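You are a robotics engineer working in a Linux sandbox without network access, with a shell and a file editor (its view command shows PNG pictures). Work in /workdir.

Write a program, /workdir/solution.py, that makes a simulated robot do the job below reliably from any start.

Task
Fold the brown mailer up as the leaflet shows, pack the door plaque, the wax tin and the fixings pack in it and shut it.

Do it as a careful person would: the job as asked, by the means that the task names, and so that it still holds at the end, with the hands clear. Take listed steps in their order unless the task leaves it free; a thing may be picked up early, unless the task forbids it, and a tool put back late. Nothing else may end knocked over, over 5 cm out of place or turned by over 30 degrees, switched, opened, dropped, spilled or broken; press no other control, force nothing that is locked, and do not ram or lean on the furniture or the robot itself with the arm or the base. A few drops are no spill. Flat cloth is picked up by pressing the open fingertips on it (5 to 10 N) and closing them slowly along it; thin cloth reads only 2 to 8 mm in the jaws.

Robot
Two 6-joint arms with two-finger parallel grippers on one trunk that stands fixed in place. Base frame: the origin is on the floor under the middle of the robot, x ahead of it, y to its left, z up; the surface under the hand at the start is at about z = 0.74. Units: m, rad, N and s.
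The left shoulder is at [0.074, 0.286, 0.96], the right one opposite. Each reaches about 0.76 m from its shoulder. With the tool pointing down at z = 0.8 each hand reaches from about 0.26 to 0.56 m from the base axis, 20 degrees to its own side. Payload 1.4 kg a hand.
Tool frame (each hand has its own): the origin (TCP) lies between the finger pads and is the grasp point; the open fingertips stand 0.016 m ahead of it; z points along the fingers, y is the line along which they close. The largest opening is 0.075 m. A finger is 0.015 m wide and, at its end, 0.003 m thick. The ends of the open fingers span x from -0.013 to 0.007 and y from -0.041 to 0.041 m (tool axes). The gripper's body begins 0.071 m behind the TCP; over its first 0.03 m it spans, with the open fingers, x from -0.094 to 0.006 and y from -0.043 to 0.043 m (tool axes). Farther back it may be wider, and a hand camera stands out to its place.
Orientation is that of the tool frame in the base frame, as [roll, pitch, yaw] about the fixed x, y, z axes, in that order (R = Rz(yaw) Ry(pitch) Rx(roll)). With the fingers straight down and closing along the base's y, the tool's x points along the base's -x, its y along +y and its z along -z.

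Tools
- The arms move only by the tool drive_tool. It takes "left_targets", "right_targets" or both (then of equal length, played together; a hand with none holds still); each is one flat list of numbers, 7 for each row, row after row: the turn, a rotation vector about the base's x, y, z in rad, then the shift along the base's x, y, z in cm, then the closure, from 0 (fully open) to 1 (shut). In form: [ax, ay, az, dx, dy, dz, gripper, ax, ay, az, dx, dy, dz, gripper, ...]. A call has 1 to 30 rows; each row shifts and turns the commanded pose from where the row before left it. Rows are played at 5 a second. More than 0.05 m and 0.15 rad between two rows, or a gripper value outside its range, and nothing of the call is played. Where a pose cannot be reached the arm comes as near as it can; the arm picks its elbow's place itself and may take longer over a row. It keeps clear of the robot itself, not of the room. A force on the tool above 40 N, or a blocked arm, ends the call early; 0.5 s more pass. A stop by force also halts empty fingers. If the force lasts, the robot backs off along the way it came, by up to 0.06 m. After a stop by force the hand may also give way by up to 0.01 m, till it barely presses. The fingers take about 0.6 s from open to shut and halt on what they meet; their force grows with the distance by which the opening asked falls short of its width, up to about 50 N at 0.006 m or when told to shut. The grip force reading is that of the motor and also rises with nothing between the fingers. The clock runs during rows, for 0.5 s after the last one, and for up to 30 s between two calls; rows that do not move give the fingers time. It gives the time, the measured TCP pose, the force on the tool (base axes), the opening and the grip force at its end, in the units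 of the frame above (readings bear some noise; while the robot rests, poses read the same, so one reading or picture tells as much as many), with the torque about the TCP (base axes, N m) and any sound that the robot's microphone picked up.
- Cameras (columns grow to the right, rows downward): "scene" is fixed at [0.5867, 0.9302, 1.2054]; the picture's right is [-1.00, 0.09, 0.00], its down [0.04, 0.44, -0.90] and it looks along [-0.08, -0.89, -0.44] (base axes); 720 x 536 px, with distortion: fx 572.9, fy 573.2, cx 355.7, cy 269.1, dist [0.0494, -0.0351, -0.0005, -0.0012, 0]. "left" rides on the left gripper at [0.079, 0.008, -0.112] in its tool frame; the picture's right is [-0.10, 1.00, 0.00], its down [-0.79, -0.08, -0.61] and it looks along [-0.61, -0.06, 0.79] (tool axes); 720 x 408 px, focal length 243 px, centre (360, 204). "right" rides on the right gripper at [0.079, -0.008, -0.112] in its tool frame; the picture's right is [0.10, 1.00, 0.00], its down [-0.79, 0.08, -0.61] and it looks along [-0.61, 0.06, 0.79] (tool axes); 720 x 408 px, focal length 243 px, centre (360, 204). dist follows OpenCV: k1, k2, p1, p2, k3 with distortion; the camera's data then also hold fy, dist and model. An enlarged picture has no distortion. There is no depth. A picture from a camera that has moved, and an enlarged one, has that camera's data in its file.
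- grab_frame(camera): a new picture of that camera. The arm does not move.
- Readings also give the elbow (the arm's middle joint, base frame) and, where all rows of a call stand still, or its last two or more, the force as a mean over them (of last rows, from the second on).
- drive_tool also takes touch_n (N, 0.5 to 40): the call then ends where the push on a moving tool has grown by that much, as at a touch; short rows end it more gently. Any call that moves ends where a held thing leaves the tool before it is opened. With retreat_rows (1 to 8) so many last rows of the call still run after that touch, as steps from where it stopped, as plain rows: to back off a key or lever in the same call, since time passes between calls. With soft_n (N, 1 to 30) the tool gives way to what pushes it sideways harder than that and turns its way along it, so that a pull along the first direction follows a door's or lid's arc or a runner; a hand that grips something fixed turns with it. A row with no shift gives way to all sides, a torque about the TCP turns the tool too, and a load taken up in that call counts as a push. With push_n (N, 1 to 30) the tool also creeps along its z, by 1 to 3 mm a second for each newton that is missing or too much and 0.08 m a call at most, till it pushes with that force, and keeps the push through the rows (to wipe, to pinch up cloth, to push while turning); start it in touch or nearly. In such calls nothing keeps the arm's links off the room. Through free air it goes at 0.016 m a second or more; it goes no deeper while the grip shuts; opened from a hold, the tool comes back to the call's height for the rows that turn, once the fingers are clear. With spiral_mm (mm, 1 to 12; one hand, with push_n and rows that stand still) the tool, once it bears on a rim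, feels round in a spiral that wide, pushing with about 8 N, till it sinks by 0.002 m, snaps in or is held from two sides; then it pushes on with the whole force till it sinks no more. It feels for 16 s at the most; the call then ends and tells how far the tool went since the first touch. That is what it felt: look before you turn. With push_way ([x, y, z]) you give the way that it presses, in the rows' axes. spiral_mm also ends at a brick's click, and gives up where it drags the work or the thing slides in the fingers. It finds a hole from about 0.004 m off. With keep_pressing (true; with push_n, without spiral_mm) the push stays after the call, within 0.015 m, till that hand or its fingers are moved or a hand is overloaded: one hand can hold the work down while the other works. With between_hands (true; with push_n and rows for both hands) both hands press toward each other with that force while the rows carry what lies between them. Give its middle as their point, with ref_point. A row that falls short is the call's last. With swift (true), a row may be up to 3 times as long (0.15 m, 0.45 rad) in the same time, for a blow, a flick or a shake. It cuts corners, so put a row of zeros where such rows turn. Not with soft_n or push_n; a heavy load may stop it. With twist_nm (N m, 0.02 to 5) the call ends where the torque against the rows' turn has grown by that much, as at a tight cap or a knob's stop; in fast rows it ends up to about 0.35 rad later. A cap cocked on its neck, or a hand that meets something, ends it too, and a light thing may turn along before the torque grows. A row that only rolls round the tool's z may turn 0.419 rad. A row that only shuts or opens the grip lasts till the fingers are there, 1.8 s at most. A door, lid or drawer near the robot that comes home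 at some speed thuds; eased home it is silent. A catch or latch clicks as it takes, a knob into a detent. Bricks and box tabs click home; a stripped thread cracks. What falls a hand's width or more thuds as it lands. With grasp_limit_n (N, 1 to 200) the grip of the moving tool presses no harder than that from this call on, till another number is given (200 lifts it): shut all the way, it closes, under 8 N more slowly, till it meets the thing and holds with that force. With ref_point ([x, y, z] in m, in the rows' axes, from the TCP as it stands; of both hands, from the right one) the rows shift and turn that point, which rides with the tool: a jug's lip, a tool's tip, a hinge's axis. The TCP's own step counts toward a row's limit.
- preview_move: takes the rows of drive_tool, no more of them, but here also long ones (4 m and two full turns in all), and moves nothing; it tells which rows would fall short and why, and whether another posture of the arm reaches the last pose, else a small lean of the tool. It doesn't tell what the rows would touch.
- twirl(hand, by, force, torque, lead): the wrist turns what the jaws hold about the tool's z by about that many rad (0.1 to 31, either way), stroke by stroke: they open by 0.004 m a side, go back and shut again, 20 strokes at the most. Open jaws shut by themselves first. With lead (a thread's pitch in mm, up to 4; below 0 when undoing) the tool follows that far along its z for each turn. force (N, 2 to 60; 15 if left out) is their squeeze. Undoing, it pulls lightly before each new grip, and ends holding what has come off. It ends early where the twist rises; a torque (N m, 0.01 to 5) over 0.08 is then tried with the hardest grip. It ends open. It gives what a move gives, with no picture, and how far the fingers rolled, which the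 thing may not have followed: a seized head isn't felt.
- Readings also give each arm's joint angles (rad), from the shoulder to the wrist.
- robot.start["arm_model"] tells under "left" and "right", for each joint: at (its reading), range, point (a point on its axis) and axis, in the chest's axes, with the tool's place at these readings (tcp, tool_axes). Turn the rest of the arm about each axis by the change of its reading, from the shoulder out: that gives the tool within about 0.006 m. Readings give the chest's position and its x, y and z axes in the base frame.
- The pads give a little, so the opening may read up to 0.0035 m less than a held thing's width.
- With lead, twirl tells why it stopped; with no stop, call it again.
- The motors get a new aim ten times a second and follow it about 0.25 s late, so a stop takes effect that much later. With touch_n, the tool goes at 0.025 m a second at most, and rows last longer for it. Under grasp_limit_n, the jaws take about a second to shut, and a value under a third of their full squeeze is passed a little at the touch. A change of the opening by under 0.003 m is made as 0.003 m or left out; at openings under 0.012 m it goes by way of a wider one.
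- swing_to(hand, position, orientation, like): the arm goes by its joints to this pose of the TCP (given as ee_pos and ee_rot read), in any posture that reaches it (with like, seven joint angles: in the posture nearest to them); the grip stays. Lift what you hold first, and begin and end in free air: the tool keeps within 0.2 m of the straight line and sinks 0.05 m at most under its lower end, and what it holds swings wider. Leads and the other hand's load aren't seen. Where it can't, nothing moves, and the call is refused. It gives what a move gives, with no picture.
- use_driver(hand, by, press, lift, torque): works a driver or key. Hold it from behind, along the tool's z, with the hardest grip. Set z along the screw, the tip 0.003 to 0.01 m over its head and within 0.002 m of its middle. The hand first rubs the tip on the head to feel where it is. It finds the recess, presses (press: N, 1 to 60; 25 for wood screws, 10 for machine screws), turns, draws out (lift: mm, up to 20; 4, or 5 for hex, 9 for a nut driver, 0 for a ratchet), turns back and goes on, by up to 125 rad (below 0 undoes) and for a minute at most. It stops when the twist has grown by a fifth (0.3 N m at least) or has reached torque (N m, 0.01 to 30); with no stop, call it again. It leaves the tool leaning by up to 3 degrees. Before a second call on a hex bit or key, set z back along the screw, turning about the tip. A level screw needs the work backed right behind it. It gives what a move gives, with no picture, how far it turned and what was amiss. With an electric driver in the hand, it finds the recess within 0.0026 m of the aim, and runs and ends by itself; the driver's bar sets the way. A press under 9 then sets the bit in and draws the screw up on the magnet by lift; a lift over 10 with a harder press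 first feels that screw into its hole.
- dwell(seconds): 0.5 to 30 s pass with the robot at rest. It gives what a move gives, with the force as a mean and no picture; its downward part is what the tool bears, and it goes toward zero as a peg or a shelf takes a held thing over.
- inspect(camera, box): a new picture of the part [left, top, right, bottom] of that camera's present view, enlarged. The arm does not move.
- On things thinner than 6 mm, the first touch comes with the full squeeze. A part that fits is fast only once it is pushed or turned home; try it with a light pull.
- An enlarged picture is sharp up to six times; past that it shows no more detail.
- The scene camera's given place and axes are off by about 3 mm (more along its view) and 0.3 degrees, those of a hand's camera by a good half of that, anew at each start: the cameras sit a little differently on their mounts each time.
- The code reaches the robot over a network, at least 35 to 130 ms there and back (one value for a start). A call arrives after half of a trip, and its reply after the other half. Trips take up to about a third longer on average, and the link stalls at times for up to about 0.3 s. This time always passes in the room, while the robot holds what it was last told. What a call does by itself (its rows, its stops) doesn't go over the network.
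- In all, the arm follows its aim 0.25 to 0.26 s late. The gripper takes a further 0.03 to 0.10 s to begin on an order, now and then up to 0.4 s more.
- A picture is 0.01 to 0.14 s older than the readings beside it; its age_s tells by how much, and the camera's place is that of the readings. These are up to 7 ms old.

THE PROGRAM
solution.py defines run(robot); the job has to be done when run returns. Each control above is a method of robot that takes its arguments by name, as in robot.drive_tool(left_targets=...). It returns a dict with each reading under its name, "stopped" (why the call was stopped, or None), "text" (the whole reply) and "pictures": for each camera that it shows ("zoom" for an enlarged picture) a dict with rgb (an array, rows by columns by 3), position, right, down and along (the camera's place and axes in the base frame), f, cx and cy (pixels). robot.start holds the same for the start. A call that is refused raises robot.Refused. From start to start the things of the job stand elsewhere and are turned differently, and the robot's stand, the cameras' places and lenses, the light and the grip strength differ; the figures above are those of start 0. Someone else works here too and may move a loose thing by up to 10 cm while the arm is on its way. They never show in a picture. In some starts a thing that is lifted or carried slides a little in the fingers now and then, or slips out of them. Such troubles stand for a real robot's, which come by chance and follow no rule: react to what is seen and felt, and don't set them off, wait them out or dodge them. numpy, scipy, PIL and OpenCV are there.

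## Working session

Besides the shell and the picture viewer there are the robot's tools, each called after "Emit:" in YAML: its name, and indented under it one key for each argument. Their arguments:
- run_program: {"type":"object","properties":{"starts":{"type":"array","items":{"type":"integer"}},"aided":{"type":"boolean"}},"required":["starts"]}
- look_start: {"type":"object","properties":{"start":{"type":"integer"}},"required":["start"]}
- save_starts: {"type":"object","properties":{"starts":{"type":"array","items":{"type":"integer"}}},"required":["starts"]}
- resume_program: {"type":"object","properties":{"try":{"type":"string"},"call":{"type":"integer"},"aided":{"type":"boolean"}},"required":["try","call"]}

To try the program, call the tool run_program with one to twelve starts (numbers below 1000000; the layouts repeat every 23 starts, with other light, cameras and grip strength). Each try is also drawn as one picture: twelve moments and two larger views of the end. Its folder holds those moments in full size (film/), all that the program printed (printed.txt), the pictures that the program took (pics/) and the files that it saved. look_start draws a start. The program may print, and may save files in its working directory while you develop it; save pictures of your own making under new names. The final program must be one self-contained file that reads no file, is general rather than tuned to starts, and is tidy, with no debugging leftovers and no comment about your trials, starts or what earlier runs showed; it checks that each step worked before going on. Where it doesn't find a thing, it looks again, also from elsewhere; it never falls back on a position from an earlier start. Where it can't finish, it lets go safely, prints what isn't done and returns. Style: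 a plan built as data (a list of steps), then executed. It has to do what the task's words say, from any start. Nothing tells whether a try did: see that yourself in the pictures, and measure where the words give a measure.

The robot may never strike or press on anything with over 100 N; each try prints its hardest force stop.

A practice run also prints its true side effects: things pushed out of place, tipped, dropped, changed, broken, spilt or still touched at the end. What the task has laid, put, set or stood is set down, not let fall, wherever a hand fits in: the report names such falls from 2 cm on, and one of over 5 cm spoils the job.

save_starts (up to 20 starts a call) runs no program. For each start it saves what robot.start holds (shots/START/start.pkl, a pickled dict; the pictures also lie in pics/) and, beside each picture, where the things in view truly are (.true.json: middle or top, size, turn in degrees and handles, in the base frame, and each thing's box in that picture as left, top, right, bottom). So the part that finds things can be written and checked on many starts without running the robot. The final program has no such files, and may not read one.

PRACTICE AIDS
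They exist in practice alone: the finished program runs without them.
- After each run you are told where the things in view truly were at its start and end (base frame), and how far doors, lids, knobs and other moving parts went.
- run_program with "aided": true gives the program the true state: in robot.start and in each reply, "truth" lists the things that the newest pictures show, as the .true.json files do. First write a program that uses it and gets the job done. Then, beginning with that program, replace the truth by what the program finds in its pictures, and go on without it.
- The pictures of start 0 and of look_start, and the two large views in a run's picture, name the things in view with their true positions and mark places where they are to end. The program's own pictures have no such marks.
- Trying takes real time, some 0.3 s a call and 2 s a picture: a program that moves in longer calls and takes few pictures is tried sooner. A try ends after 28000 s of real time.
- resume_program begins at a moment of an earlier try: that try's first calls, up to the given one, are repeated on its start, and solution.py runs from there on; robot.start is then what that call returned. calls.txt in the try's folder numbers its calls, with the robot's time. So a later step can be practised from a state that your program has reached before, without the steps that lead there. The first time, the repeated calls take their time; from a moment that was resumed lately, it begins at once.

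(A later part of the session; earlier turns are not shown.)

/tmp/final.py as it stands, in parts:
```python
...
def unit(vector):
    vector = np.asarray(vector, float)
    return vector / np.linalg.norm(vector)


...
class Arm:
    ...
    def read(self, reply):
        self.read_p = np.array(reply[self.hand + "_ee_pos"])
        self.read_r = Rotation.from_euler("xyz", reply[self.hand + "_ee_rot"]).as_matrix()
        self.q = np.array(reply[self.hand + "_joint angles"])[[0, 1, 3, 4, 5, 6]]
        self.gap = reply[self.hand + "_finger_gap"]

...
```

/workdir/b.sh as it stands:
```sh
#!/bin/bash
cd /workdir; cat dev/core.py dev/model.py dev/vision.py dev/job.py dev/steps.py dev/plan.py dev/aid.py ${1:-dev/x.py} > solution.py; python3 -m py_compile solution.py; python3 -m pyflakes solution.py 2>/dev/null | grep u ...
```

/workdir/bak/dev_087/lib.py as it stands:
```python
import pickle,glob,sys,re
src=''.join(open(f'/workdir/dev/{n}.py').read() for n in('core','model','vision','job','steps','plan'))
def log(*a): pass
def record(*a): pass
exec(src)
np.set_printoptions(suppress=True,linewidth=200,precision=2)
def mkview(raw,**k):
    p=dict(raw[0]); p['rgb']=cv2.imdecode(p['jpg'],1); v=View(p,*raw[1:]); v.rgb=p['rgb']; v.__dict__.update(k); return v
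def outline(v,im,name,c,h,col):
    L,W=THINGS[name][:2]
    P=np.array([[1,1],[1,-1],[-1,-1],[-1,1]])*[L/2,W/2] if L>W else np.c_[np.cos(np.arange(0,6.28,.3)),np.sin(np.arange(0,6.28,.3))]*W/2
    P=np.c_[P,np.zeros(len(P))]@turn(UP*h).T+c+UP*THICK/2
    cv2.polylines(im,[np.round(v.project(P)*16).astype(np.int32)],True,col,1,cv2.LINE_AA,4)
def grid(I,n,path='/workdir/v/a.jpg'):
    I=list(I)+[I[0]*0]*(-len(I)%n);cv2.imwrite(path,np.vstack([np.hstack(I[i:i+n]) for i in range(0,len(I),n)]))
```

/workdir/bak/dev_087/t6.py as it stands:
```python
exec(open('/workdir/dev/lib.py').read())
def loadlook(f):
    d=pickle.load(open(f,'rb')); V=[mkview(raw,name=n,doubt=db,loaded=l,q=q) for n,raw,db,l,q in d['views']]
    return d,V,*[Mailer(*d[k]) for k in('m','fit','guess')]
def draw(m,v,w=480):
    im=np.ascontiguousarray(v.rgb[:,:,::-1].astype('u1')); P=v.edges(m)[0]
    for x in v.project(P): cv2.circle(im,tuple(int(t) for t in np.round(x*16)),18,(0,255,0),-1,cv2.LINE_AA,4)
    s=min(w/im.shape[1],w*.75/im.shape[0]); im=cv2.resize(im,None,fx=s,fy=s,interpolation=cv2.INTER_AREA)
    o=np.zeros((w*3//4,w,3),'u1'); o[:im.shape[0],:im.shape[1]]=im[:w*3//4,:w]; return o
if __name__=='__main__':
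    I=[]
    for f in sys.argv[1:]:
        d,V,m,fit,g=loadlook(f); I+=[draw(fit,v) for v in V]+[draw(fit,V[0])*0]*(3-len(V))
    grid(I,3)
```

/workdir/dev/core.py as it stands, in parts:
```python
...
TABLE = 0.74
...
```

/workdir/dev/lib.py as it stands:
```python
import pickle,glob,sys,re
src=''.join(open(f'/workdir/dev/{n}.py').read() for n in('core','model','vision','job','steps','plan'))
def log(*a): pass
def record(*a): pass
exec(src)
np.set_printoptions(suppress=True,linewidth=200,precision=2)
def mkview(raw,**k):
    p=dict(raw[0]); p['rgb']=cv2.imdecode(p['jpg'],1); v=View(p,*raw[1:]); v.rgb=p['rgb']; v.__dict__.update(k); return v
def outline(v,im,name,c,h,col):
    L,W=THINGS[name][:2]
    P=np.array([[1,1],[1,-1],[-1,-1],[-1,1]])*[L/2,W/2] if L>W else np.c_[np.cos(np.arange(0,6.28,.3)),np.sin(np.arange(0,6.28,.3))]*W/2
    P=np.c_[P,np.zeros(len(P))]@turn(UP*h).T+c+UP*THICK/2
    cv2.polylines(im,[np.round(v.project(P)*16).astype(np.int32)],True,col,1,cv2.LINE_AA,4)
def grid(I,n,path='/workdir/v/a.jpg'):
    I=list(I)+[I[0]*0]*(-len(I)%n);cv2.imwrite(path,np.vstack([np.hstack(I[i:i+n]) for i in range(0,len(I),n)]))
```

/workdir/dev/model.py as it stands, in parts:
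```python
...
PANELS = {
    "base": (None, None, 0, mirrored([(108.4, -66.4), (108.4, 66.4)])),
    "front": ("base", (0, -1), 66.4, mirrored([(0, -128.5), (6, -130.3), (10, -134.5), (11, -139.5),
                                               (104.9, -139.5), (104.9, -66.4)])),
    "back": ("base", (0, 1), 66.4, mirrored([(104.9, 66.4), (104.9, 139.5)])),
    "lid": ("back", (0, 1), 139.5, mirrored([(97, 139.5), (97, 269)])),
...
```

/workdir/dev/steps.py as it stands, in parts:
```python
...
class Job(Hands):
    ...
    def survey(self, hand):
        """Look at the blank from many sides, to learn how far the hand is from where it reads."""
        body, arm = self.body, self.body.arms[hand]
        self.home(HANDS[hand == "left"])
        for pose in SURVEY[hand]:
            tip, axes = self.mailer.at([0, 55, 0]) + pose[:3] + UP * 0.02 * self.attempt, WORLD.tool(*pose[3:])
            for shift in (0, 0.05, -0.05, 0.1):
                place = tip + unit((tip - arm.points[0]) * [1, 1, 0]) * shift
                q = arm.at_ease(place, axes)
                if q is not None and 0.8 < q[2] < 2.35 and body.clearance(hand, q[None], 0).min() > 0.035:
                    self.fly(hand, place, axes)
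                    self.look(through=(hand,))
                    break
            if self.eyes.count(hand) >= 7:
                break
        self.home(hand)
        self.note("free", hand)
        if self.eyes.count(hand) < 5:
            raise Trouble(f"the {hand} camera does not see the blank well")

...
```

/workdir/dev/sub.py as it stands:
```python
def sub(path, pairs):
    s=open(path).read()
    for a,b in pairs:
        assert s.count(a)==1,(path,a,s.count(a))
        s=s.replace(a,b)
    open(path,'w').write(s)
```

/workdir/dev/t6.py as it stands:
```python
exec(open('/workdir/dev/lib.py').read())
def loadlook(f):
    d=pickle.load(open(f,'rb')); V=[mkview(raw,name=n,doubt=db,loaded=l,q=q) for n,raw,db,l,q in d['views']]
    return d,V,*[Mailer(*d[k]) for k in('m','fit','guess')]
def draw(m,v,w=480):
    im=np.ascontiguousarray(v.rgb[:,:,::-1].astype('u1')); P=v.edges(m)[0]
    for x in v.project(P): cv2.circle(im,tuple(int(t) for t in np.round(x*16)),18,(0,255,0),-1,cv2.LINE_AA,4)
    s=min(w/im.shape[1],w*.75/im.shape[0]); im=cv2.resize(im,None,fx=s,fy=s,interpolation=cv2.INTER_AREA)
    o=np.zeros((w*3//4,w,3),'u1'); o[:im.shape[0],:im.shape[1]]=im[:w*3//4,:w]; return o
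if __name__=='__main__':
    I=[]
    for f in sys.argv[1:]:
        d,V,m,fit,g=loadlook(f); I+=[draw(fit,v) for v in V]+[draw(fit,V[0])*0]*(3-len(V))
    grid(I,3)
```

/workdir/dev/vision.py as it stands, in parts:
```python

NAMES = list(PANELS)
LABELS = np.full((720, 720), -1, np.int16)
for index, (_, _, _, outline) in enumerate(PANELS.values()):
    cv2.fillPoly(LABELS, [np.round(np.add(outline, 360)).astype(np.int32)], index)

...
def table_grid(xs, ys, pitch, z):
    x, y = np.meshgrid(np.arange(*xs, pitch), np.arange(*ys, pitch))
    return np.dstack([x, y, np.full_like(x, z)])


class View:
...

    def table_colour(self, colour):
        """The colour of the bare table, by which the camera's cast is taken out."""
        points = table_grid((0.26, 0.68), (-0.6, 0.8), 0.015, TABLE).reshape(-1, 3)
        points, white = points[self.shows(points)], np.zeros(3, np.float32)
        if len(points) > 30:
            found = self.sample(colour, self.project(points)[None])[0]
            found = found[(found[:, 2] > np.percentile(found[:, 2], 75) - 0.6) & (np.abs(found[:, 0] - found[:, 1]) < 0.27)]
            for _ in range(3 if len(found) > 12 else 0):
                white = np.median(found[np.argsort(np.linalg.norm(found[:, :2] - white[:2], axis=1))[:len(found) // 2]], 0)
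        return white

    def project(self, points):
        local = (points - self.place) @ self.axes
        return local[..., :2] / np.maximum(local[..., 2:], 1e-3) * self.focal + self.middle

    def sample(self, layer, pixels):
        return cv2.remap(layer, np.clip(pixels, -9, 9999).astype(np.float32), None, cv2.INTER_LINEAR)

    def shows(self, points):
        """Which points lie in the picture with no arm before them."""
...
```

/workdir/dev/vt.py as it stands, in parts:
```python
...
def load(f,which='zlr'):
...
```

View /workdir/v/a.jpg

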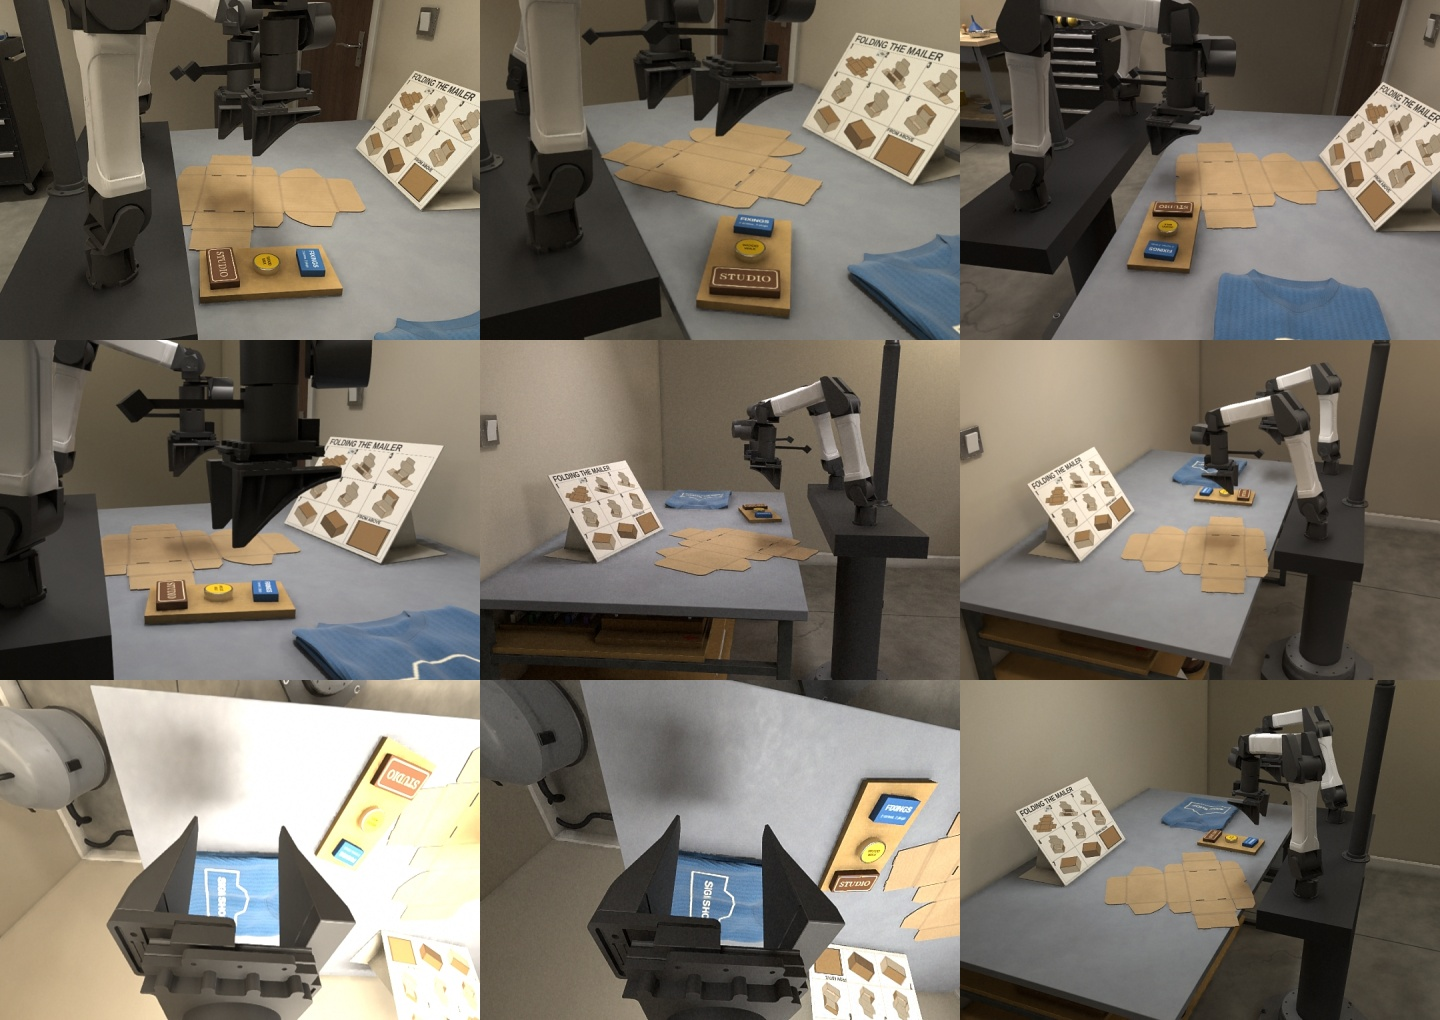

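```bash
cd /workdir && cat dev/sub.py && cp -r dev bak/dev_092 && python3 - <<'E'
import re
p='/workdir/dev/vision.py'; s=open(p).read()
a=s.index('    def table_colour'); b=s.index('    def project')
new='''    def table_colour(self, colour):
        """The colour of the bare table, by which the camera's cast is taken out: that which best explains both table and card."""
        points = table_grid((0.26, 0.68), (-0.6, 0.8), 0.015, TABLE).reshape(-1, 3)
        points = points[self.shows(points)]
        if len(points) < 30:
            return np.zeros(3, np.float32)
        found = self.sample(colour, self.project(points)[None])[0]
        found = found[found[:, 2] > np.percentile(found[:, 2], 75) - 0.6]
        tries = np.vstack([found[::3, :2], found[::3, :2] - CARD_TINT])
        table, card = [cdist(tries + tint, found[:, :2]) < 0.06 for tint in (0, CARD_TINT)]
        best = np.argmax(np.sqrt(table.mean(1)) + np.sqrt(card.mean(1)) - 0.5 * np.linalg.norm(tries, axis=1))
        return np.median(found[table[best]], 0) if table[best].sum() > 8 else np.float32([*tries[best], 0])

'''
s=s[:a]+new+s[b:]
s=s.replace('''NAMES = list(PANELS)
''','''NAMES = list(PANELS)
# The card's colour against the table's, as the logarithms of red and of blue over green.
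CARD_TINT = np.array([0.18, -0.31])
''')
open(p,'w').write(s)
E
cat > dev/t8.py <<'E'
exec(open('/workdir/dev/t6.py').read().split("if __name__")[0])
from multiprocessing import Pool
cv2.setNumThreads(1)
def one(d):
    acc={}
    for f in sorted(glob.glob(d+'/look*.pkl'))+sorted(glob.glob(d+'/find*.pkl')):
        D=pickle.load(open(f,'rb'))
        if 'views' in D: V=[mkview(raw,name=n) for n,raw,*_ in D['views']]
        else: V=[mkview(D['raw'],name='find')]
        for v in V:
            logs=np.log(cv2.GaussianBlur(v.rgb.astype(np.float32),(0,0),0.7)+8)
            col=np.dstack([logs[...,0]-logs[...,1],logs[...,2]-logs[...,1],logs.mean(2)])
            acc.setdefault(v.name,[]).append((f[-12:-4],v.table_colour(col)[:2]))
    o=d[5:]
    for k,a in acc.items():
        W=np.array([w for _,w in a]); med=np.median(W,0); e=np.linalg.norm(W-med,axis=1)
        o+=f" | {k[0]} {med} n{len(a)} max{e.max():.2f} "+' '.join(f'{a[i][0]}{W[i]}' for i in np.flatnonzero(e>.09)[:3])
    return o
if __name__=='__main__':
    with Pool(4) as P:
        for o in P.imap(one,sorted(sum([glob.glob(g) for g in sys.argv[1:]],[]))): print(o)
E
nproc; time python3 dev/t8.py 'runs/092_*' 'runs/086_start4*'
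```

```text
def sub(path, pairs):
    s=open(path).read()
    for a,b in pairs:
        assert s.count(a)==1,(path,a,s.count(a))
        s=s.replace(a,b)
    open(path,'w').write(s)
2
086_start41 | s [ 0.14 -0.08] n61 max0.01  | l [-0.01 -0.01] n52 max0.02  | r [-0.07  0.03] n42 max0.07  | f [-0.07  0.03] n9 max0.01 
086_start42 | s [-0.02 -0.  ] n56 max0.01  | l [ 0.03 -0.04] n47 max0.02  | r [ 0.01 -0.02] n40 max0.09  | f [-0.   -0.02] n7 max0.01 
086_start43 | s [-0.02  0.  ] n27 max0.00  | l [-0.02 -0.01] n24 max0.01  | r [-0.04  0.01] n14 max0.01 
086_start44 | s [ 0.01 -0.02] n56 max0.00  | l [ 0.01 -0.01] n50 max0.04  | r [-0.01 -0.01] n42 max0.11 look0305[ 0.02 -0.1 ] look0564[ 0.05 -0.09] | f [-0.01 -0.  ] n9 max0.00 
086_start45 | s [ 0.05 -0.07] n56 max0.00  | l [ 0.04 -0.07] n49 max0.01  | r [ 0.02 -0.04] n42 max0.04  | f [ 0.02 -0.04] n8 max0.00 
086_start47 | s [-0.01  0.  ] n60 max0.01  | l [ 0.02 -0.01] n52 max0.01  | r [-0.07  0.05] n44 max0.07  | f [-0.07  0.06] n9 max0.00 
086_start48 | s [-0.01 -0.  ] n52 max0.01  | l [-0.02 -0.  ] n46 max0.02  | r [ 0.03 -0.03] n35 max0.08 
092_start100 | s [ 0.02 -0.04] n57 max0.01  | l [-0.05 -0.02] n51 max0.02  | r [ 0.02 -0.  ] n41 max0.10 look0585[ 0.06 -0.09] | f [0.02 0.  ] n7 max0.01 
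092_start101 | s [ 0.01 -0.03] n53 max0.01  | l [ 0.08 -0.04] n48 max0.06  | r [ 0.02 -0.03] n39 max0.07  | f [ 0.01 -0.01] n7 max0.02 
092_start102 | s [-0.01 -0.02] n57 max0.00  | l [ 0.   -0.03] n51 max0.01  | r [ 0.01 -0.04] n42 max0.09 look0586[ 0.06 -0.12] | f [ 0.   -0.04] n11 max0.00 
092_start103 | s [ 0.04 -0.04] n55 max0.01  | l [ 0.03 -0.03] n47 max0.01  | r [ 0.03 -0.03] n40 max0.09  | f [ 0.03 -0.03] n9 max0.00 
092_start104 | s [ 0.02 -0.03] n60 max0.00  | l [ 0.03 -0.03] n50 max0.01  | r [ 0.05 -0.06] n42 max0.07  | f [ 0.05 -0.06] n8 max0.00 
092_start108 | s [ 0.04 -0.07] n53 max0.00  | l [ 0.04 -0.07] n48 max0.01  | r [ 0.04 -0.08] n40 max0.10 look0274[ 0.1  -0.15] | f [ 0.04 -0.08] n7 max0.00 
092_start110 | s [ 0.03 -0.04] n59 max0.00  | l [-0.02 -0.  ] n50 max0.02  | r [ 0.02 -0.05] n40 max0.08  | f [ 0.02 -0.05] n7 max0.01 
092_start113 | s [ 0.02 -0.01] n55 max0.03  | l [-0.02  0.  ] n49 max0.16 look0269[ 0.04 -0.08] look0543[ 0.06 -0.13] look0554[ 0.06 -0.13] | r [-0.02  0.01] n42 max0.11 look0300[ 0.04 -0.09] look0572[ 0.05 -0.08] | f [-0.02  0.01] n9 max0.01 
092_start114 | s [-0.04  0.01] n53 max0.00  | l [ 0. -0.] n46 max0.02  | r [-0.01 -0.01] n40 max0.07  | f [-0.01 -0.01] n7 max0.01 
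092_start116 | s [-0.01 -0.01] n27 max0.00  | l [-0.46  0.24] n24 max0.01 
092_start121 | s [-0.01 -0.  ] n56 max0.01  | l [-0.03  0.  ] n49 max0.01  | r [-0.03  0.  ] n39 max0.10 look0304[ 0.03 -0.08] look0568[ 0.02 -0.08] | f [-0.03  0.01] n7 max0.01 
092_start122 | s [ 0.05 -0.06] n60 max0.01  | l [ 0.06 -0.07] n49 max0.01  | r [ 0.02 -0.04] n40 max0.07  | f [ 0.02 -0.04] n7 max0.00 
real	1m52.939s
user	3m39.781s
sys	0m1.343s
```

```bash
cd /workdir && cat dev/dry2.py dev/dry.py; head -30 runs/092_start122/log.txt; grep -n -B14 -A12 "Trouble\|TROUBLE" runs/092_start100/log.txt | cut -c1-220 | head -80
```

```text
__name__='x'
exec(open('/workdir/dev/dry.py').read())
mode=sys.argv[1]; lays=eval(sys.argv[2])
def spot(j,view,name,near,within,least=0):
    t=j.T[name]; return np.array(t['centre'])+j.shift_.get(name,0),np.radians(t['yaw'])
Job.spot=spot; Eyes.view=lambda *a:None; Job.overhang=lambda *a:0.0
def log(*a):
    if a[0]=='grasp' and (a[2]=='left' or a[4]!=28): G.append(' '.join(map(str,a[1:6])))
_mv=Body.move
def move(b,squeeze=None,**p):
    if squeeze==14: b.arms[next(iter(p))].stop=THINGS[CUR[0][9:]][1]
    _mv(b,squeeze,**p)
    for a in b.arms.values():
        if a.grip<1: a.stop=0
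Body.move=move
for k in lays:
    j=newjob(k,k%23); CUR[:]='',{}; G=[]; S.clear(); t=time.time()
    if mode=='lay':
        j.mailer,m=None,j.mailer; j.home(*HANDS); j.mailer=m
        runsteps(j,PLAN[1:4],f'k{k}'); G=[j.eyes.count(h) for h in HANDS]
    else:
        j.shift_={n:np.r_[j.rng.uniform(-.07,.07,2),0]*(k>=23) for n in THINGS}
        j.known=dict(j.known,front=88,back=88,**{f'{s} {p}':v for s in SIDES for p,v in(('outer',89),('top',81),('inner',99),('front ear',90),('back ear',90))})
        j.mailer=Mailer(BOX_PLACE[:2],BOX_PLACE[2],j.known); j.home(*HANDS)
        if not runsteps(j,[s for s in PLAN if s.action==Job.pack],f'k{k}'): print({n:spot(j,0,n,0,0)[0] for n in THINGS})
    print(k,f'{time.time()-t:.0f}s',G,*[f"{n[:4]}.{n.split()[-1][:4]}:{x}={min(v):.0f}" for n,d in S.items() for x,v in d.items() if min(v)<8 and not x.startswith('zone')])
exec(open('/workdir/dev/lib.py').read())
import traceback,collections,time,io,contextlib
class R:
    start=pickle.load(open('/workdir/shots/0/start.pkl','rb'))
    class Refused(Exception): pass
CALS=[np.array(eval(l[-1][4:]))/1000 for f in sorted(glob.glob('/workdir/runs/08[3-9]_*/log.txt')+glob.glob('/workdir/runs/09*/log.txt')) for l in [[x for x in open(f) if x.startswith('cal')]] if len(l)>1]
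ZONE=[(np.array([.41,-.3,TABLE]),np.eye(3),np.array([.19,.3+y,h])) for y,h in((.025,.017),(.007,.033))]
def boxd(c,r,blk):
    o=np.abs((c[:,:-2]-blk[0])@blk[1])-blk[2]; return (np.linalg.norm(np.maximum(o,0),axis=2)+np.minimum(o.max(2),0)-r[:-2]).min(1)
def nominal(a,q,gap):
    return a.balls(q,gap,True)
OFF=sum(len(open(f'/workdir/dev/{n}.py').readlines()) for n in('core','model','vision','job'))
S=collections.defaultdict(lambda:collections.defaultdict(list)); CUR=[None,None]
WHO=0; LAST={}
def put(k,v): CUR[1][k]=min(CUR[1].get(k,9e9),float(v)*1000)
def play(b,tracks,**o):
    fl=sys._getframe(1).f_code.co_name=='fly'
    for i in range(max(map(len,tracks.values()))):
        for h,t in tracks.items():
            a=b.arms[h]; q,g,f=t[min(i,len(t)-1)]; a.order(q,f); a.q=q; a.grip=g; a.gap=max(OPEN*(1-g),getattr(a,'stop',0.0026 if a.busy and a.busy[0]=='front' else 0.0086 if a.busy==('side',) else 0))
        N={h:nominal(a,getattr(a,'sent',a.q)[None],a.gap) for h,a in b.arms.items()}
        put('arms'+'F'*fl,(cdist(N['left'][0][0],N['right'][0][0])-N['left'][1][:,None]-N['right'][1]).min())
        for h in tracks:
            a=b.arms[h]; put('stand'+h[0].upper()+'F'*fl,boxd(*N[h],ROBOT[0])[0]); put('lim'+h[0].upper(),np.minimum(a.sent-a.low,a.high-a.sent).min()/5)
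            if 'pack' not in CUR[0]:
                c,r=a.balls(a.q[None],a.gap); d=min(boxd(c,r,Z)[0] for Z in ZONE); put('zone'+h[0].upper()+'F'*fl,d)
                if WHO and d<.003:
                    for Z in ZONE:
                        o=np.abs((c[0]-Z[0])@Z[1])-Z[2]; dd=np.linalg.norm(np.maximum(o,0),axis=1)+np.minimum(o.max(1),0)-r; k=dd.argmin()
                        if dd[k]==d and d<=CUR[1]['zone'+h[0].upper()+'F'*fl]/1000+1e-9: LAST[CUR[0]+'F'*fl]=(k,len(r),round(d*1000),(c[0,k]*1000).round(),r[k]*1000,(a.pose()[0]*1000).round(),i,round(a.gap*1000))
Body.play=play; Body.sync=Body.settle=Body.wait=lambda *a,**k:None
_tr=Body.trace
def trace(b,*a):
    b.worst=0; x=_tr(b,*a); put('miss'+a[0][0].upper()+str(next(f.lineno for f in traceback.extract_stack()[::-1] if f.name not in('trace','move','<listcomp>','<dictcomp>'))-OFF),.015-b.worst); return x
Body.trace=trace
def look(j,changes=None,mishaps=(),through=()):
    extra=through and through[0]
    for n in changes or {}: j.known.pop(n,None)
    c=dict(changes or {}); c.update({k:v+j.rng.normal()*1.5 for k,v in c.items()})
    if 'back ear' in CUR[0]: c['back']=79 if 'left' in CUR[0] else 72
    if 'front ear' in CUR[0]: c['front']=74 if 'left' in CUR[0] else 70
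    m=j.mailer.bent(j.known).bent(c); j.mailer=Mailer(m.centre[:2]+j.rng.normal(size=2)*.0012,m.yaw+j.rng.normal()*.3,m.angles)
    if extra: j.eyes.sightings.append(([SimpleNamespace(name=extra)],))
Hands.look=look; Hands.note=Hands.passed=Hands.found=lambda *a:None
def seat(j,side):
    j.body.move(**{side:[j.astride(side,105,28,1)]+[j.astride(side,105,w,force=f) for w,f in((19,0),(14,3),(13,8),(13,13),(22,0))]})
Job.seat_tabs=seat
def newjob(k,lay):
    j=Job(R); j.rng=np.random.default_rng(k); e=CALS[k%len(CALS)].copy()
    if k>=len(CALS):
        for o in(3,21): e[o:o+3]=j.rng.normal(size=3)*.05
    j.eyes.error=e
    for h in HANDS: j.body.arms[h].error=e[Eyes.PARTS[h]]
    T={t['name']:t for f in glob.glob(f'/workdir/shots/{lay}/pics/*.true.json') for J in [json.load(open(f))] for t in (J if isinstance(J,list) else J.get('things',J.get('truth')))}
    j.T=T; j.mailer=Mailer(T['brown mailer']['centre'],T['brown mailer']['yaw']); return j
import json
def runsteps(j,steps,tag):
    for st in steps:
        CUR[:]=st.name,{}
        try: st.action(j,*st.arguments)
        except Trouble as t: print(tag,st.name,'TROUBLE',t); CUR[1]={}; return False
        finally:
            for k,v in CUR[1].items(): S[st.name][k].append(v)
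    return True
def report(th=12):
    for n,d in S.items():
        o=[f"{k}:{min(v):.0f}/{np.median(v):.0f}" for k,v in d.items() if min(v)<th]
        if o: print(n[:26].ljust(26),*o)
if __name__=='__main__':
    names=[s.name for s in PLAN]; a,z=sys.argv[2:4]; a=next(i for i,n in enumerate(names) if a in n); z=next(i for i,n in enumerate(names) if z in n)
    for x in sys.argv[4:]: exec(x)
    for k in range(int(sys.argv[1])):
        j=newjob(k,k%23); CUR[:]='',{}; j.home(*HANDS)
        if a>2: j.mailer=Mailer(np.add(FLAT_PLACE[:2],j.rng.uniform(-.008,.008,2)),FLAT_PLACE[2]+j.rng.uniform(-3,3))
        runsteps(j,[s for s in PLAN[a:z+1] if s.action!=Job.pack],f'k{k}')
    report()
    for k,v in LAST.items(): print(k,*v)
== find the blank 
   see#6 0.79 s195/235  err [0,-6] -0.1 
SAVED 6
== measure the left arm 
   see#9 0.78 s193/238  err [0,-5] -0.2 
   see#13 0.79 s221/269 l84/107  err [-2,-4] -0.2 
   see#17 0.76 s222/270 l46/73  err [0,-4] -0.2 
   see#21 0.78 s222/270 l50/68  err [-2,-4] -0.2 
   see#25 0.78 s221/270 l56/74  err [0,-4] -0.1 
#27 t43 free L[-362,-78,228] e[-1,-1,0] F[1,-1,-1] |  | 293,131,-103.1  
TROUBLE the left camera does not see the blank well
== measure the left arm 1
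   see#30 0.80 s195/235  err [-1,-4] -0.2 
   see#34 0.79 s195/237 l40/51  err [-2,-4] -0.3 
   see#38 0.79 s223/270 l77/100  err [-2,-4] -0.2 
   see#42 0.76 s218/268 l61/90  err [0,-4] -0.1 
#44 t69 free L[-362,-77,226] e[-1,-1,-2] F[1,0,-1] |  | 293,131,-103.1  
SAVED 44
cal [0,6,6,12,-13,-40,7,-5,-1,4,-13,0,1,0,2,-1,2,0,0,0,0,0,0,0,0,0,0,0,0,0,0,0,0,0,0,0,-1,1,-1,-2,3,-1]
== lay the blank out 
#48 t77 hold L[8,24,-1] e[-1,-4,-3] F[0,0,12] |  | 293,131,-103.1  
#49 t80 dragged L[-38,33,-1] e[-1,0,-2] F[1,-1,10] |  | 333,249,-105.6  
   see#52 0.81 s188/221 l61/77  err [0,-4] -0.0 
#57 t88 hold L[-7,26,-1] e[0,-3,-4] F[-1,0,11] |  | 333,249,-105.6  
#58 t90 dragged L[-28,30,-1] e[1,0,-2] F[2,-1,10] |  | 350,288,-106.3  
   see#61 0.81 s179/210 l73/91  err [-1,-4] -0.2 
#65 t99 hold L[-102,240,0] e[1,-3,-2] F[1,-1,9] |  | 350,288,-106.0  
#66 t102 dragged L[-115,228,1] e[5,6,-1] F[1,1,4] |  | 325,315,-90.0  
   see#68 0.79 s150/180  err [-2,-4] -0.5 
#73 t109 hold L[-102,239,0] e[-1,-3,-2] F[-1,0,10] |  | 324,315,-89.0  
124-#322 t583 up R[114,-36,135] e[-3,-2,5] F[3,-1,0] L[-41,-73,53] e[-1,0,-2] F[0,0,8] gap2.7/36N | front=86 back=74 RFE=89 RBE=88 RO=85 RT=7 RI=6 LFE=82 LBE=82 | 396,353,-86.8  
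125-   see#326 0.74 s194/243 l97/127 r123/177 RO=46~0.66 err [-1,-5] 0.0 
126-#326 t586 free R[255,-37,77] e[2,-1,-7] F[-1,1,-2] | front=86 back=74 RFE=87 RBE=86 RO=45 LFE=82 LBE=82 | 396,353,-86.8  
127-SAVED 326
128-== bring the mailer to the middle 
129-#329 t597 there L[-39,-72,54] e[-1,0,0] F[-1,-2,-1] gap2.7/35N | front=86 back=73 lid=-2 RFE=86 RBE=86 RO=44 LFE=82 LBE=82 | 394,182,-90.0  
130-   see#333 0.71 s232/300 l113/154 r89/145  err [-1,-5] 0.2 
131-#334 t604 free L[-38,77,142] e[1,1,-1] F[0,-2,0] gap37.6/0N | front=79 back=73 lid=-2 tuck=1 RBE=86 LFE=82 LBE=82 | 394,181,-90.0  
132-SAVED 334
133-== raise the left side wall 
134-   see#339 0.71 s232/301 l46/62 r91/147  err [-1,-4] 0.3 
135-#345 t621 grasp R[51,-71,58] e[-2,5,3] F[2,-1,0] gap2.7/36N | front=83 back=73 lid=-2 RFE=86 RBE=86 RO=44 LFE=82 LBE=82 | 401,183,-91.0 tilt2 
136-#349 t628 under L[-237,-41,7] e[0,-4,-2] F[-2,1,0] R[49,-65,100] e[2,0,-5] F[0,0,-2] gap2.7/35N | front=68 back=73 RFE=86 RBE=86 RO=44 LFE=82 | 399,178,-90.0 tilt20 
137-   !#350 stops so far: 1, the hardest at 40 N stopped in row 5 (right hand): the force on the tool passed its limit at 40 N (the readings are from after the stop); the commanded pose is now the measured one
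138:TROUBLE stopped in row 5 (right hand): the force on the tool passed its limit at 40 N (the readings are from after the stop); the commanded pose is now the measured one
139-   !#351 stops so far: 1, the hardest at 40 N
140-   !#352 stops so far: 1, the hardest at 40 N
141-   !#353 stops so far: 1, the hardest at 40 N
142-   !#354 stops so far: 1, the hardest at 40 N
143-   !#355 stops so far: 1, the hardest at 40 N
144-   !#356 stops so far: 1, the hardest at 40 N
145-   !#357 stops so far: 1, the hardest at 40 N
146-   !#358 stops so far: 1, the hardest at 40 N
147-   !#359 stops so far: 1, the hardest at 40 N
148-   !#360 stops so far: 1, the hardest at 40 N
149-== raise the left side wall 1
150-   see#363 0.71 s234/303 l42/57 r92/150  err [-1,-5] 0.1 
```

```bash
cd /workdir && sed -n 60,420p dev/core.py
```

```text
def frame(z, x):
    """Tool axes with the fingers along z and the camera's side toward x."""
    z = unit(z)
    x = unit(np.asarray(x, float) - z * (z @ x))
    return np.column_stack([x, cross(z, x), z])


def grip_for(gap):
    return float(np.clip(1 - gap / OPEN, 0, 1))


def camera_of(picture):
    axes = np.column_stack([picture["right"], picture["down"], picture["along"]])
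    return np.array(picture["position"], float), Rotation.from_matrix(axes).as_matrix()


class Arm:
    """One arm: its kinematics as read, the correction to where it truly is, and its command."""

    PRIOR = np.array([.01, .015, .015, .08, .06, .06] + [.01] * 3 + [.008] * 3 + [.0018] * 3 + [.003] * 3)

    def __init__(self, hand, start):
        self.hand = hand
        model, used = start["arm_model"][hand], [0, 1, 3, 4, 5, 6]
        chest, axes = np.array(start["chest position"]), np.array(start["chest axes"], float).T
        self.q0 = np.array(model["at"])[used]
        self.low, self.high = np.array(model["range"])[used].T
        self.points = np.array(model["point"])[used] @ axes.T + chest
        self.axes = np.array([unit(axes @ a) for a in np.array(model["axis"])[used]])
        self.skews = cross(np.eye(3), self.axes[:, None])
        self.p0 = axes @ model["tcp"] + chest
        self.r0 = Rotation.from_matrix(axes @ np.array(model["tool_axes"]).T).as_matrix()
        self.error = np.zeros(18)
        self.read(start)
        self.command = (self.read_p, self.read_r)
        self.aim, self.lean, self.force = self.q.copy(), np.zeros(6), np.zeros(6)
        self.trim, self.sent = np.zeros(6), self.q.copy()
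        self.grip, self.busy, self.load = 0.0, None, []
        place, axes = camera_of(start["pictures"][hand])
        self.mount = (self.read_r.T @ (place - self.read_p), self.read_r.T @ axes)

    def read(self, reply):
        self.read_p = np.array(reply[self.hand + "_ee_pos"])
        self.read_r = Rotation.from_euler("xyz", reply[self.hand + "_ee_rot"]).as_matrix()
        self.q = np.array(reply[self.hand + "_joint angles"])[[0, 1, 3, 4, 5, 6]]
        self.gap = reply[self.hand + "_finger_gap"]
        self.felt = np.array(reply[self.hand + "_force"])

    def chain(self, q):
        """TCP, tool axes, and each joint's point and axis, as the motors tell them; q may be a stack."""
        angle = (q - self.q0)[..., None, None]
        turns = np.eye(3) + np.sin(angle) * self.skews + (1 - np.cos(angle)) * (self.skews @ self.skews)
        r, t = np.eye(3), np.zeros(3)
        points, axes = np.zeros((2, *q.shape, 3))
        for i in range(6):
            axes[..., i, :], points[..., i, :] = r @ self.axes[i], r @ self.points[i] + t
            r = r @ turns[..., i, :, :]
            t = points[..., i, :] - r @ self.points[i]
        return r @ self.p0 + t, r @ self.r0, points, axes

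    def balls(self, q, gap, as_read=False):
        """Centres and radii of balls that wrap the hand and the arm, for a stack of joint readings."""
        error = self.error * (not as_read)
        p, r, points, axes = self.chain(q + error[:6])
        hand = np.array([(x, side * (gap * 500 + min(h / 6, 12)), -h, min(3 + h / 5, 9)) for side in (-1, 1)
                         for h in (3, 12, 25, 40, 55, 70) for x in np.linspace(0, 1 - h * 0.85 - (h > 60) * 22, 1 + h // 14)] + HAND_BALLS + self.load) / 1000
        wrist = p + r @ (TIP + [-0.042, 0, -0.183])
        back = cross(axes[:, 4], axes[:, 3])
        knuckle = wrist + back * np.sign((back * (points[:, 3] - wrist)).sum(1))[:, None] * 0.07
        links = [(wrist + axes[:, 4] * 0.066, knuckle, 3), (knuckle, points[:, 2] + UP * 0.03, 7), (points[:, 2], points[:, 1], 5)]
        centres = [p[:, None] + (hand[:, :3] + TIP) @ r.transpose(0, 2, 1)]
        centres += [np.linspace(a, b, count, axis=1) for a, b, count in links]
        return np.hstack(centres) + error[6:9], np.r_[hand[:, 3], np.full(15, 0.037)]

    def weight(self, q):
        """The torque that the arm's own weight puts on each joint."""
        p, r, points, axes = self.chain(q)
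        centres = np.array([points[1], (points[1] + points[2]) / 2, (points[2] + points[3]) / 2,
                            points[4], points[4], p + r @ [-0.04, 0, -0.12]])
        masses = np.array([0, 1.2, 1.0, 0.45, 0, 1.0])
        levers = np.cumsum((masses[:, None] * centres)[::-1], 0)[::-1]
        levers -= np.cumsum(masses[::-1])[::-1, None] * points
        return (cross(levers, -9.8 * UP) * axes).sum(1)

    def pose(self, q=None, error=None, sag=None):
        """Where the fingertips truly are and how they lie, with the joints' points and axes."""
        q = self.q if q is None else q
        error = self.error if error is None else error
        sag = FLEX * self.weight(q) if sag is None else sag
        p, r, points, axes = self.chain(q + error[:6] + sag)
        tilt, foot = turn(error[9:12]), self.points[0]
        tip = foot + error[6:9] + tilt @ (p + r @ TIP - foot)
        return tip, tilt @ r, foot + error[6:9] + (points - foot) @ tilt.T, axes @ tilt.T

    def camera(self, q=None, error=None, sag=None):
        error = self.error if error is None else error
        tip, r = self.pose(q, error, sag)[:2]
        return tip + r @ (self.mount[0] + error[12:15] - TIP), r @ turn(error[15:18]) @ self.mount[1]

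    def solve(self, tip, r, q, rounds=25):
        """Joint readings that put the fingertips at this pose, and by how much they miss it."""
        scale = np.array([1, 1, 1, 0.1, 0.1, 0.1])
        low, high = self.low + 0.04, self.high - 0.04
        q = np.clip(q, low, high)
        for _ in range(rounds):
            at, axes_now, points, axes = self.pose(q)
            miss = np.r_[tip - at, turn_of(r @ axes_now.T)] * scale
            if miss @ miss < 1e-8:
                break
            jac = np.vstack([cross(axes, at - points).T, axes.T]) * scale[:, None]
            pull = jac.T @ miss
            jac[:, ((q <= low) & (pull < 0)) | ((q >= high) & (pull > 0))] = 0
            step = np.linalg.solve(jac.T @ jac + 2e-5 * np.eye(6), jac.T @ miss)
            q = np.clip(q + step * min(1, 0.4 / (np.abs(step).max() + 1e-9)), low, high)
            if np.abs(step).max() < 2e-4:
                break
        return q, float(np.linalg.norm(miss))

    def reach(self, tip, r):
        """Like solve, but from the arm's usual posture, whatever it is in now."""
        way = tip - self.points[0]
        swing = np.arctan2(way[1], way[0]) * self.axes[0][2]
        best = None
        for roll in (0.0, 1.5, -1.5):
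            found = self.solve(tip, r, np.array([swing, 0.5, 1.6, 0.7, 1.57, roll]), 40)
            best = found if best is None or found[1] < best[1] else best
            if best[1] < 1e-3:
                break
        return best

    def band(self, q, push=0.0):
        return FRICTION + FRICTION_PER_NM * np.abs(push - self.weight(q))

    def order(self, q, force):
        """The pose to command so that the joints come to q against their friction and push with force."""
        moved = q - self.aim
        self.lean = np.clip(self.lean + moved / 0.003, -1, 1)
        self.aim, self.force = q, force
        tip, _, points, axes = self.pose(q)
        push = cross(axes, tip - points) @ force[:3] + axes @ force[3:]
        aim = q + self.lean * self.band(q, push) + push / STIFFNESS + self.trim
        self.sent = np.clip(aim, self.low + 0.005, self.high - 0.005)
        return self.chain(self.sent)[:2]

    def rest(self):
        """Take the place where the arm has stopped as its aim."""
        self.aim, self.force, self.lean, self.trim = self.q.copy(), np.zeros(6), np.zeros(6), np.zeros(6)
        self.grip = 1.0 if self.grip == 1 else grip_for(self.gap)

    def at_ease(self, tip, r):
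        """Joint readings for this pose if it lies well within reach, else None."""
        q, miss = self.reach(tip, r)
        return q if miss < 0.001 and np.minimum(q - self.low, self.high - q).min() > 0.12 and 0.55 < q[2] < 2.45 else None


class Way:
    """A waypoint of the fingertips; what is left out stays as it was."""

    def __init__(self, tip=None, axes=None, grip=None, force=None, step=0.012):
        self.tip, self.axes, self.grip, self.force, self.step = tip, axes, grip, force, step


class Body:
    """Both arms, moved along paths of their fingertips."""

    def __init__(self, robot):
        self.robot = robot
        self.arms = {hand: Arm(hand, robot.start) for hand in HANDS}
        self.obstacles, self.heard, self.reply, self.random = [], "", robot.start, np.random.default_rng(0)

    def call(self, control, **arguments):
        try:
            return getattr(self.robot, control)(**arguments)
        except self.robot.Refused as refusal:
            raise Trouble(str(refusal)) from refusal

    def act(self, control, **arguments):
        """Call a control and take over its readings."""
        self.reply = self.call(control, **arguments)
        self.heard += str(self.reply.get("heard", ""))
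        for arm in self.arms.values():
            arm.read(self.reply)

    def wait(self, seconds):
        self.act("dwell", seconds=seconds)

    def play(self, tracks, **options):
        """Drive the hands through their lists of (joints, grip, force), side by side."""
        arms, orders = [self.arms[hand] for hand in tracks], []
        for i in range(max(len(track) for track in tracks.values())):
            steps = [track[min(i, len(track) - 1)] for track in tracks.values()]
            orders.append([(*arm.order(q, force), float(grip)) for arm, (q, grip, force) in zip(arms, steps)])
        for _ in range(len(orders) + 6):
            rows, begun, last = [], [], [arm.command for arm in arms]
            for k, order in enumerate(orders):
                moves = np.array([np.r_[turn_of(r @ was[1].T), (p - was[0]) * 100] for (p, r, _), was in zip(order, last)])
                parts = int(max(np.linalg.norm(moves[:, :3], axis=1).max() / 0.148, np.linalg.norm(moves[:, 3:], axis=1).max() / 4.9)) + 1
                if rows and len(rows) + parts > 30:
                    break
                rows, begun, last = rows + [np.c_[moves / parts, [grip for _, _, grip in order]]] * parts, begun + [k] * parts, order
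            targets = {hand + "_targets": np.array(rows)[:, i].ravel().tolist() for i, hand in enumerate(tracks)}
            self.act("drive_tool", **targets, **options)
            stop, done = self.reply["stopped"], begun[-1] + 1
            for arm, (p, r, arm.grip) in zip(arms, last):
                arm.command = (arm.read_p, arm.read_r) if stop else (p, r)
            if stop and "left the tool" in stop and not any(arm.load for arm in arms):
                done = begun[int(re.search(r"\d+", stop).group()) - 1]
            elif stop or "out of reach" in self.reply["text"]:
                for arm in arms:
                    arm.rest()
                raise Trouble(stop or "a pose was out of reach")
            orders = orders[done:]
            if not orders:
                return
        raise Trouble("the move keeps being stopped")

    def trace(self, hand, ways, counts=None):
        """Joint targets along straight lines between waypoints."""
        arm = self.arms[hand]
        q, grip, force = arm.aim, arm.grip, arm.force
        tip, r = arm.pose(q)[:2]
        legs = []
        for k, way in enumerate(ways):
            to_tip = tip if way.tip is None else np.asarray(way.tip, float)
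            to_r = r if way.axes is None else way.axes
            to_grip = grip if way.grip is None else way.grip
            to_force = force if way.force is None else np.r_[way.force, 0, 0, 0][:6]
            spin = turn_of(to_r @ r.T)
            count = max(1, int(np.ceil(max(np.linalg.norm(to_tip - tip) / way.step, abs(to_grip - grip) / 0.34,
                                           np.linalg.norm(spin) / min(0.12, 9 * way.step)) - 1e-3)))
            count = max(count, counts[k]) if counts else count
            leg = []
            for t in np.arange(1, count + 1) / count:
                q, miss = arm.solve(tip + (to_tip - tip) * t, turn(spin * t) @ r, q)
                self.worst = max(getattr(self, "worst", 0), miss)
                leg.append((q, grip + (to_grip - grip) * t, force + (to_force - force) * t))
            legs.append(leg)
            tip, r, grip, force = to_tip, to_r, to_grip, to_force
        return legs

    def move(self, squeeze=None, **paths):
        """Move one hand or both along waypoints; both reach their k-th waypoint together."""
        counts = None
        if len(paths) > 1:
            longest = max(len(ways) for ways in paths.values())
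            paths = {hand: list(ways) + [Way()] * (longest - len(ways)) for hand, ways in paths.items()}
            counts = np.max([[len(leg) for leg in self.trace(*item)] for item in paths.items()], 0).tolist()
        self.play({hand: sum(self.trace(hand, ways, counts), []) for hand, ways in paths.items()},
                  **({"grasp_limit_n": squeeze} if squeeze else {}))

    def clearance(self, hand, q, gap):
        """How near the arm comes to the other arm, to each block and to itself, for a stack of joint readings.

        The robot judges nearness to itself by its readings, so that is reckoned without the corrections."""
        arm, other = self.arms[hand], self.arms[HANDS[hand == "left"]]
        (true, radii), read = arm.balls(q, gap), arm.balls(q, gap, True)[0]
        places, sizes = other.balls(other.aim[None], other.gap)
        near = [((cdist(true.reshape(-1, 3), places[0]) - sizes).min(1).reshape(len(q), -1) - radii).min(1)]
        for centres, blocks in ((true, FURNITURE + self.obstacles), (read, ROBOT)):
            for middle, axes, half in blocks:
                out = np.abs((centres[:, :-2] - middle) @ axes) - half
                near.append((np.linalg.norm(np.maximum(out, 0), axis=2) + np.minimum(out.max(2), 0) - radii[:-2]).min(1))
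        apart = np.linalg.norm(read[:, :-15, None] - read[:, None, -5:], axis=3).min(2)
        return np.column_stack(near + [(apart - radii[:-15]).min(1) - 0.06])

    def route(self, hand, goal, gap):
        """Joint targets through free air to goal, found by growing a tree from either end."""
        arm, random = self.arms[hand], self.random
        ends = np.array([arm.aim, goal])
        low, high = arm.low + 0.15, arm.high - 0.15
        low[2], high[2] = 0.9, 2.3
        room = self.clearance(hand, ends, gap) - 0.004

        def line(a, b):
            return np.linspace(a, b, int(np.abs(b - a) @ LEVERS / 0.015) + 2)[1:]

        def free(q, margin):
            need = np.minimum(margin, (room + 0.08 * (np.abs(q[:, None] - ends) @ LEVERS)[..., None]).min(1))
            return np.cumprod((self.clearance(hand, q, gap) >= need).all(1)).sum()

        def grow(tree, toward, margin):
            path = min(tree, key=lambda path: np.abs(path[-1] - toward) @ LEVERS)
            steps = line(path[-1], toward)
            count = free(steps, margin)
            if count:
                tree.append(path + [steps[count - 1]])
            return count == len(steps)

        trees = [[ends[0]]], [[ends[1]]]
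        for attempt in range(900):
            margin, side = np.interp(attempt, [150, 700], [0.025, 0.008]), attempt % 2
            if attempt:
                centre = ends[side] + (ends[1 - side] - ends[side]) * random.uniform() ** 2
                stray = random.normal(size=6) * [1, 1.3, 1.3, 1.5, 1, 1.2] * random.uniform(0.1, 0.55)
                grow(trees[side], np.clip(centre + stray, low, high), margin)
            if grow(trees[1 - side], trees[side][-1][-1], margin):
                break
        else:
            raise Trouble(f"the {hand} hand finds no free way")
        corners = trees[0][-1] + trees[1][-1][-2::-1]
        path = np.vstack([corners[0]] + [line(a, b) for a, b in zip(corners, corners[1:])])
        for _ in range(80 if attempt else 0):
            i, k = np.sort(random.choice(len(path), 2, replace=False))
            cut = line(path[i], path[k])
            if len(cut) < k - i and free(cut, margin) == len(cut):
                path = np.vstack([path[:i + 1], cut, path[k + 1:]])
        pace = np.clip(self.clearance(hand, path, gap)[1:].min(1), 0.012, 0.04)
        balls = arm.balls(path, gap)[0]
        rows = np.r_[0, np.cumsum(np.linalg.norm(np.diff(balls, axis=0), axis=2).max(1) / pace + 1e-6)]
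        times = np.linspace(0, rows[-1], int(rows[-1]) + 2)[1:]
        return np.column_stack([np.interp(times, rows, joint) for joint in path.T])

    def fly(self, hand, goal, grip=1):
        arm = self.arms[hand]
        path = self.route(hand, goal, arm.gap if arm.load else OPEN * (1 - min(grip, arm.grip)))
        self.play({hand: [(q, grip if k >= len(path) // 2 else min(grip, arm.grip), np.zeros(6)) for k, q in enumerate(path)]})
        self.sync(hand)

    def sync(self, hand):
        """Rows only add to the command, so it is set outright now and then."""
        arm = self.arms[hand]
        arm.command = arm.order(arm.aim, arm.force)
        self.act("swing_to", hand=hand, position=arm.command[0].tolist(), like=np.insert(arm.sent, 2, 0).tolist(),
                 orientation=Rotation.from_matrix(arm.command[1]).as_euler("xyz").tolist())

    def settle(self, *hands, within=0.001):
        """Nudge the joints that friction has left short of their aim."""
        self.wait(0.5)
        for _ in range(3):
            tracks = {}
            for hand in hands:
                arm = self.arms[hand]
                if np.linalg.norm(arm.pose()[0] - arm.pose(arm.aim)[0]) > within:
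                    short = arm.aim - arm.q
                    far = np.abs(short) > np.array([0.0015, 0.0015, 0.0015, 0.003, 0.003, 0.006])
                    same = np.sign(short) == np.sign(arm.lean)
                    arm.trim = np.clip(arm.trim + np.where(far & same, short, 0), -0.03, 0.03)
                    arm.lean = np.where(far, np.sign(short), arm.lean)
                    tracks[hand] = [(arm.aim, arm.grip, arm.force)] * 2
            if not tracks:
                break
            self.play(tracks)
        for hand in hands:
            self.arms[hand].trim = np.zeros(6)
```

```bash
cd /workdir && python3 - <<'E'
exec(open('dev/sub.py').read())
sub('dev/steps.py',[('''            for shift in (0, 0.05, -0.05, 0.1):
                place = tip + unit((tip - arm.points[0]) * [1, 1, 0]) * shift
''','''            out = unit((tip - arm.points[0]) * [1, 1, 0])
            for place in tip + np.vstack([np.outer([0, 0.05, -0.05, 0.1], out), [[0.06, 0.04, 0.02], [0.11, 0.06, 0.02]]]):
''')])
E
time python3 dev/dry2.py lay 'range(23)' 2>&1 | cut -c1-200
```

```text
0 2s [7, 6]
1 3s [7, 6]
2 3s [7, 6]
3 3s [6, 5]
4 2s [7, 6]
5 3s [6, 6]
6 3s [7, 6]
7 4s [7, 6]
8 3s [7, 5]
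9 3s [6, 6]
10 3s [7, 6]
11 3s [7, 6]
12 4s [7, 6]
13 3s [7, 6]
14 3s [7, 6]
15 4s [7, 6]
16 3s [7, 6]
17 3s [6, 5]
18 4s [7, 6]
19 3s [7, 6]
20 3s [7, 6]
21 2s [7, 6]
22 3s [7, 6]
real	1m9.349s
user	1m8.032s
sys	0m0.174s
```

```bash
cd /workdir && grep -n "np.outer(\[0, 0.05" dev/steps.py && grep -n CARD_TINT dev/vision.py && ./b.sh && wc -l solution.py && cat b.sh dev/final.py dev/head.txt
```

```text
40:            for place in tip + np.vstack([np.outer([0, 0.05, -0.05, 0.1], out), [[0.06, 0.04, 0.02], [0.11, 0.06, 0.02]]]):
5:CARD_TINT = np.array([0.18, -0.31])
62:        tries = np.vstack([found[::3, :2], found[::3, :2] - CARD_TINT])
63:        table, card = [cdist(tries + tint, found[:, :2]) < 0.06 for tint in (0, CARD_TINT)]
```

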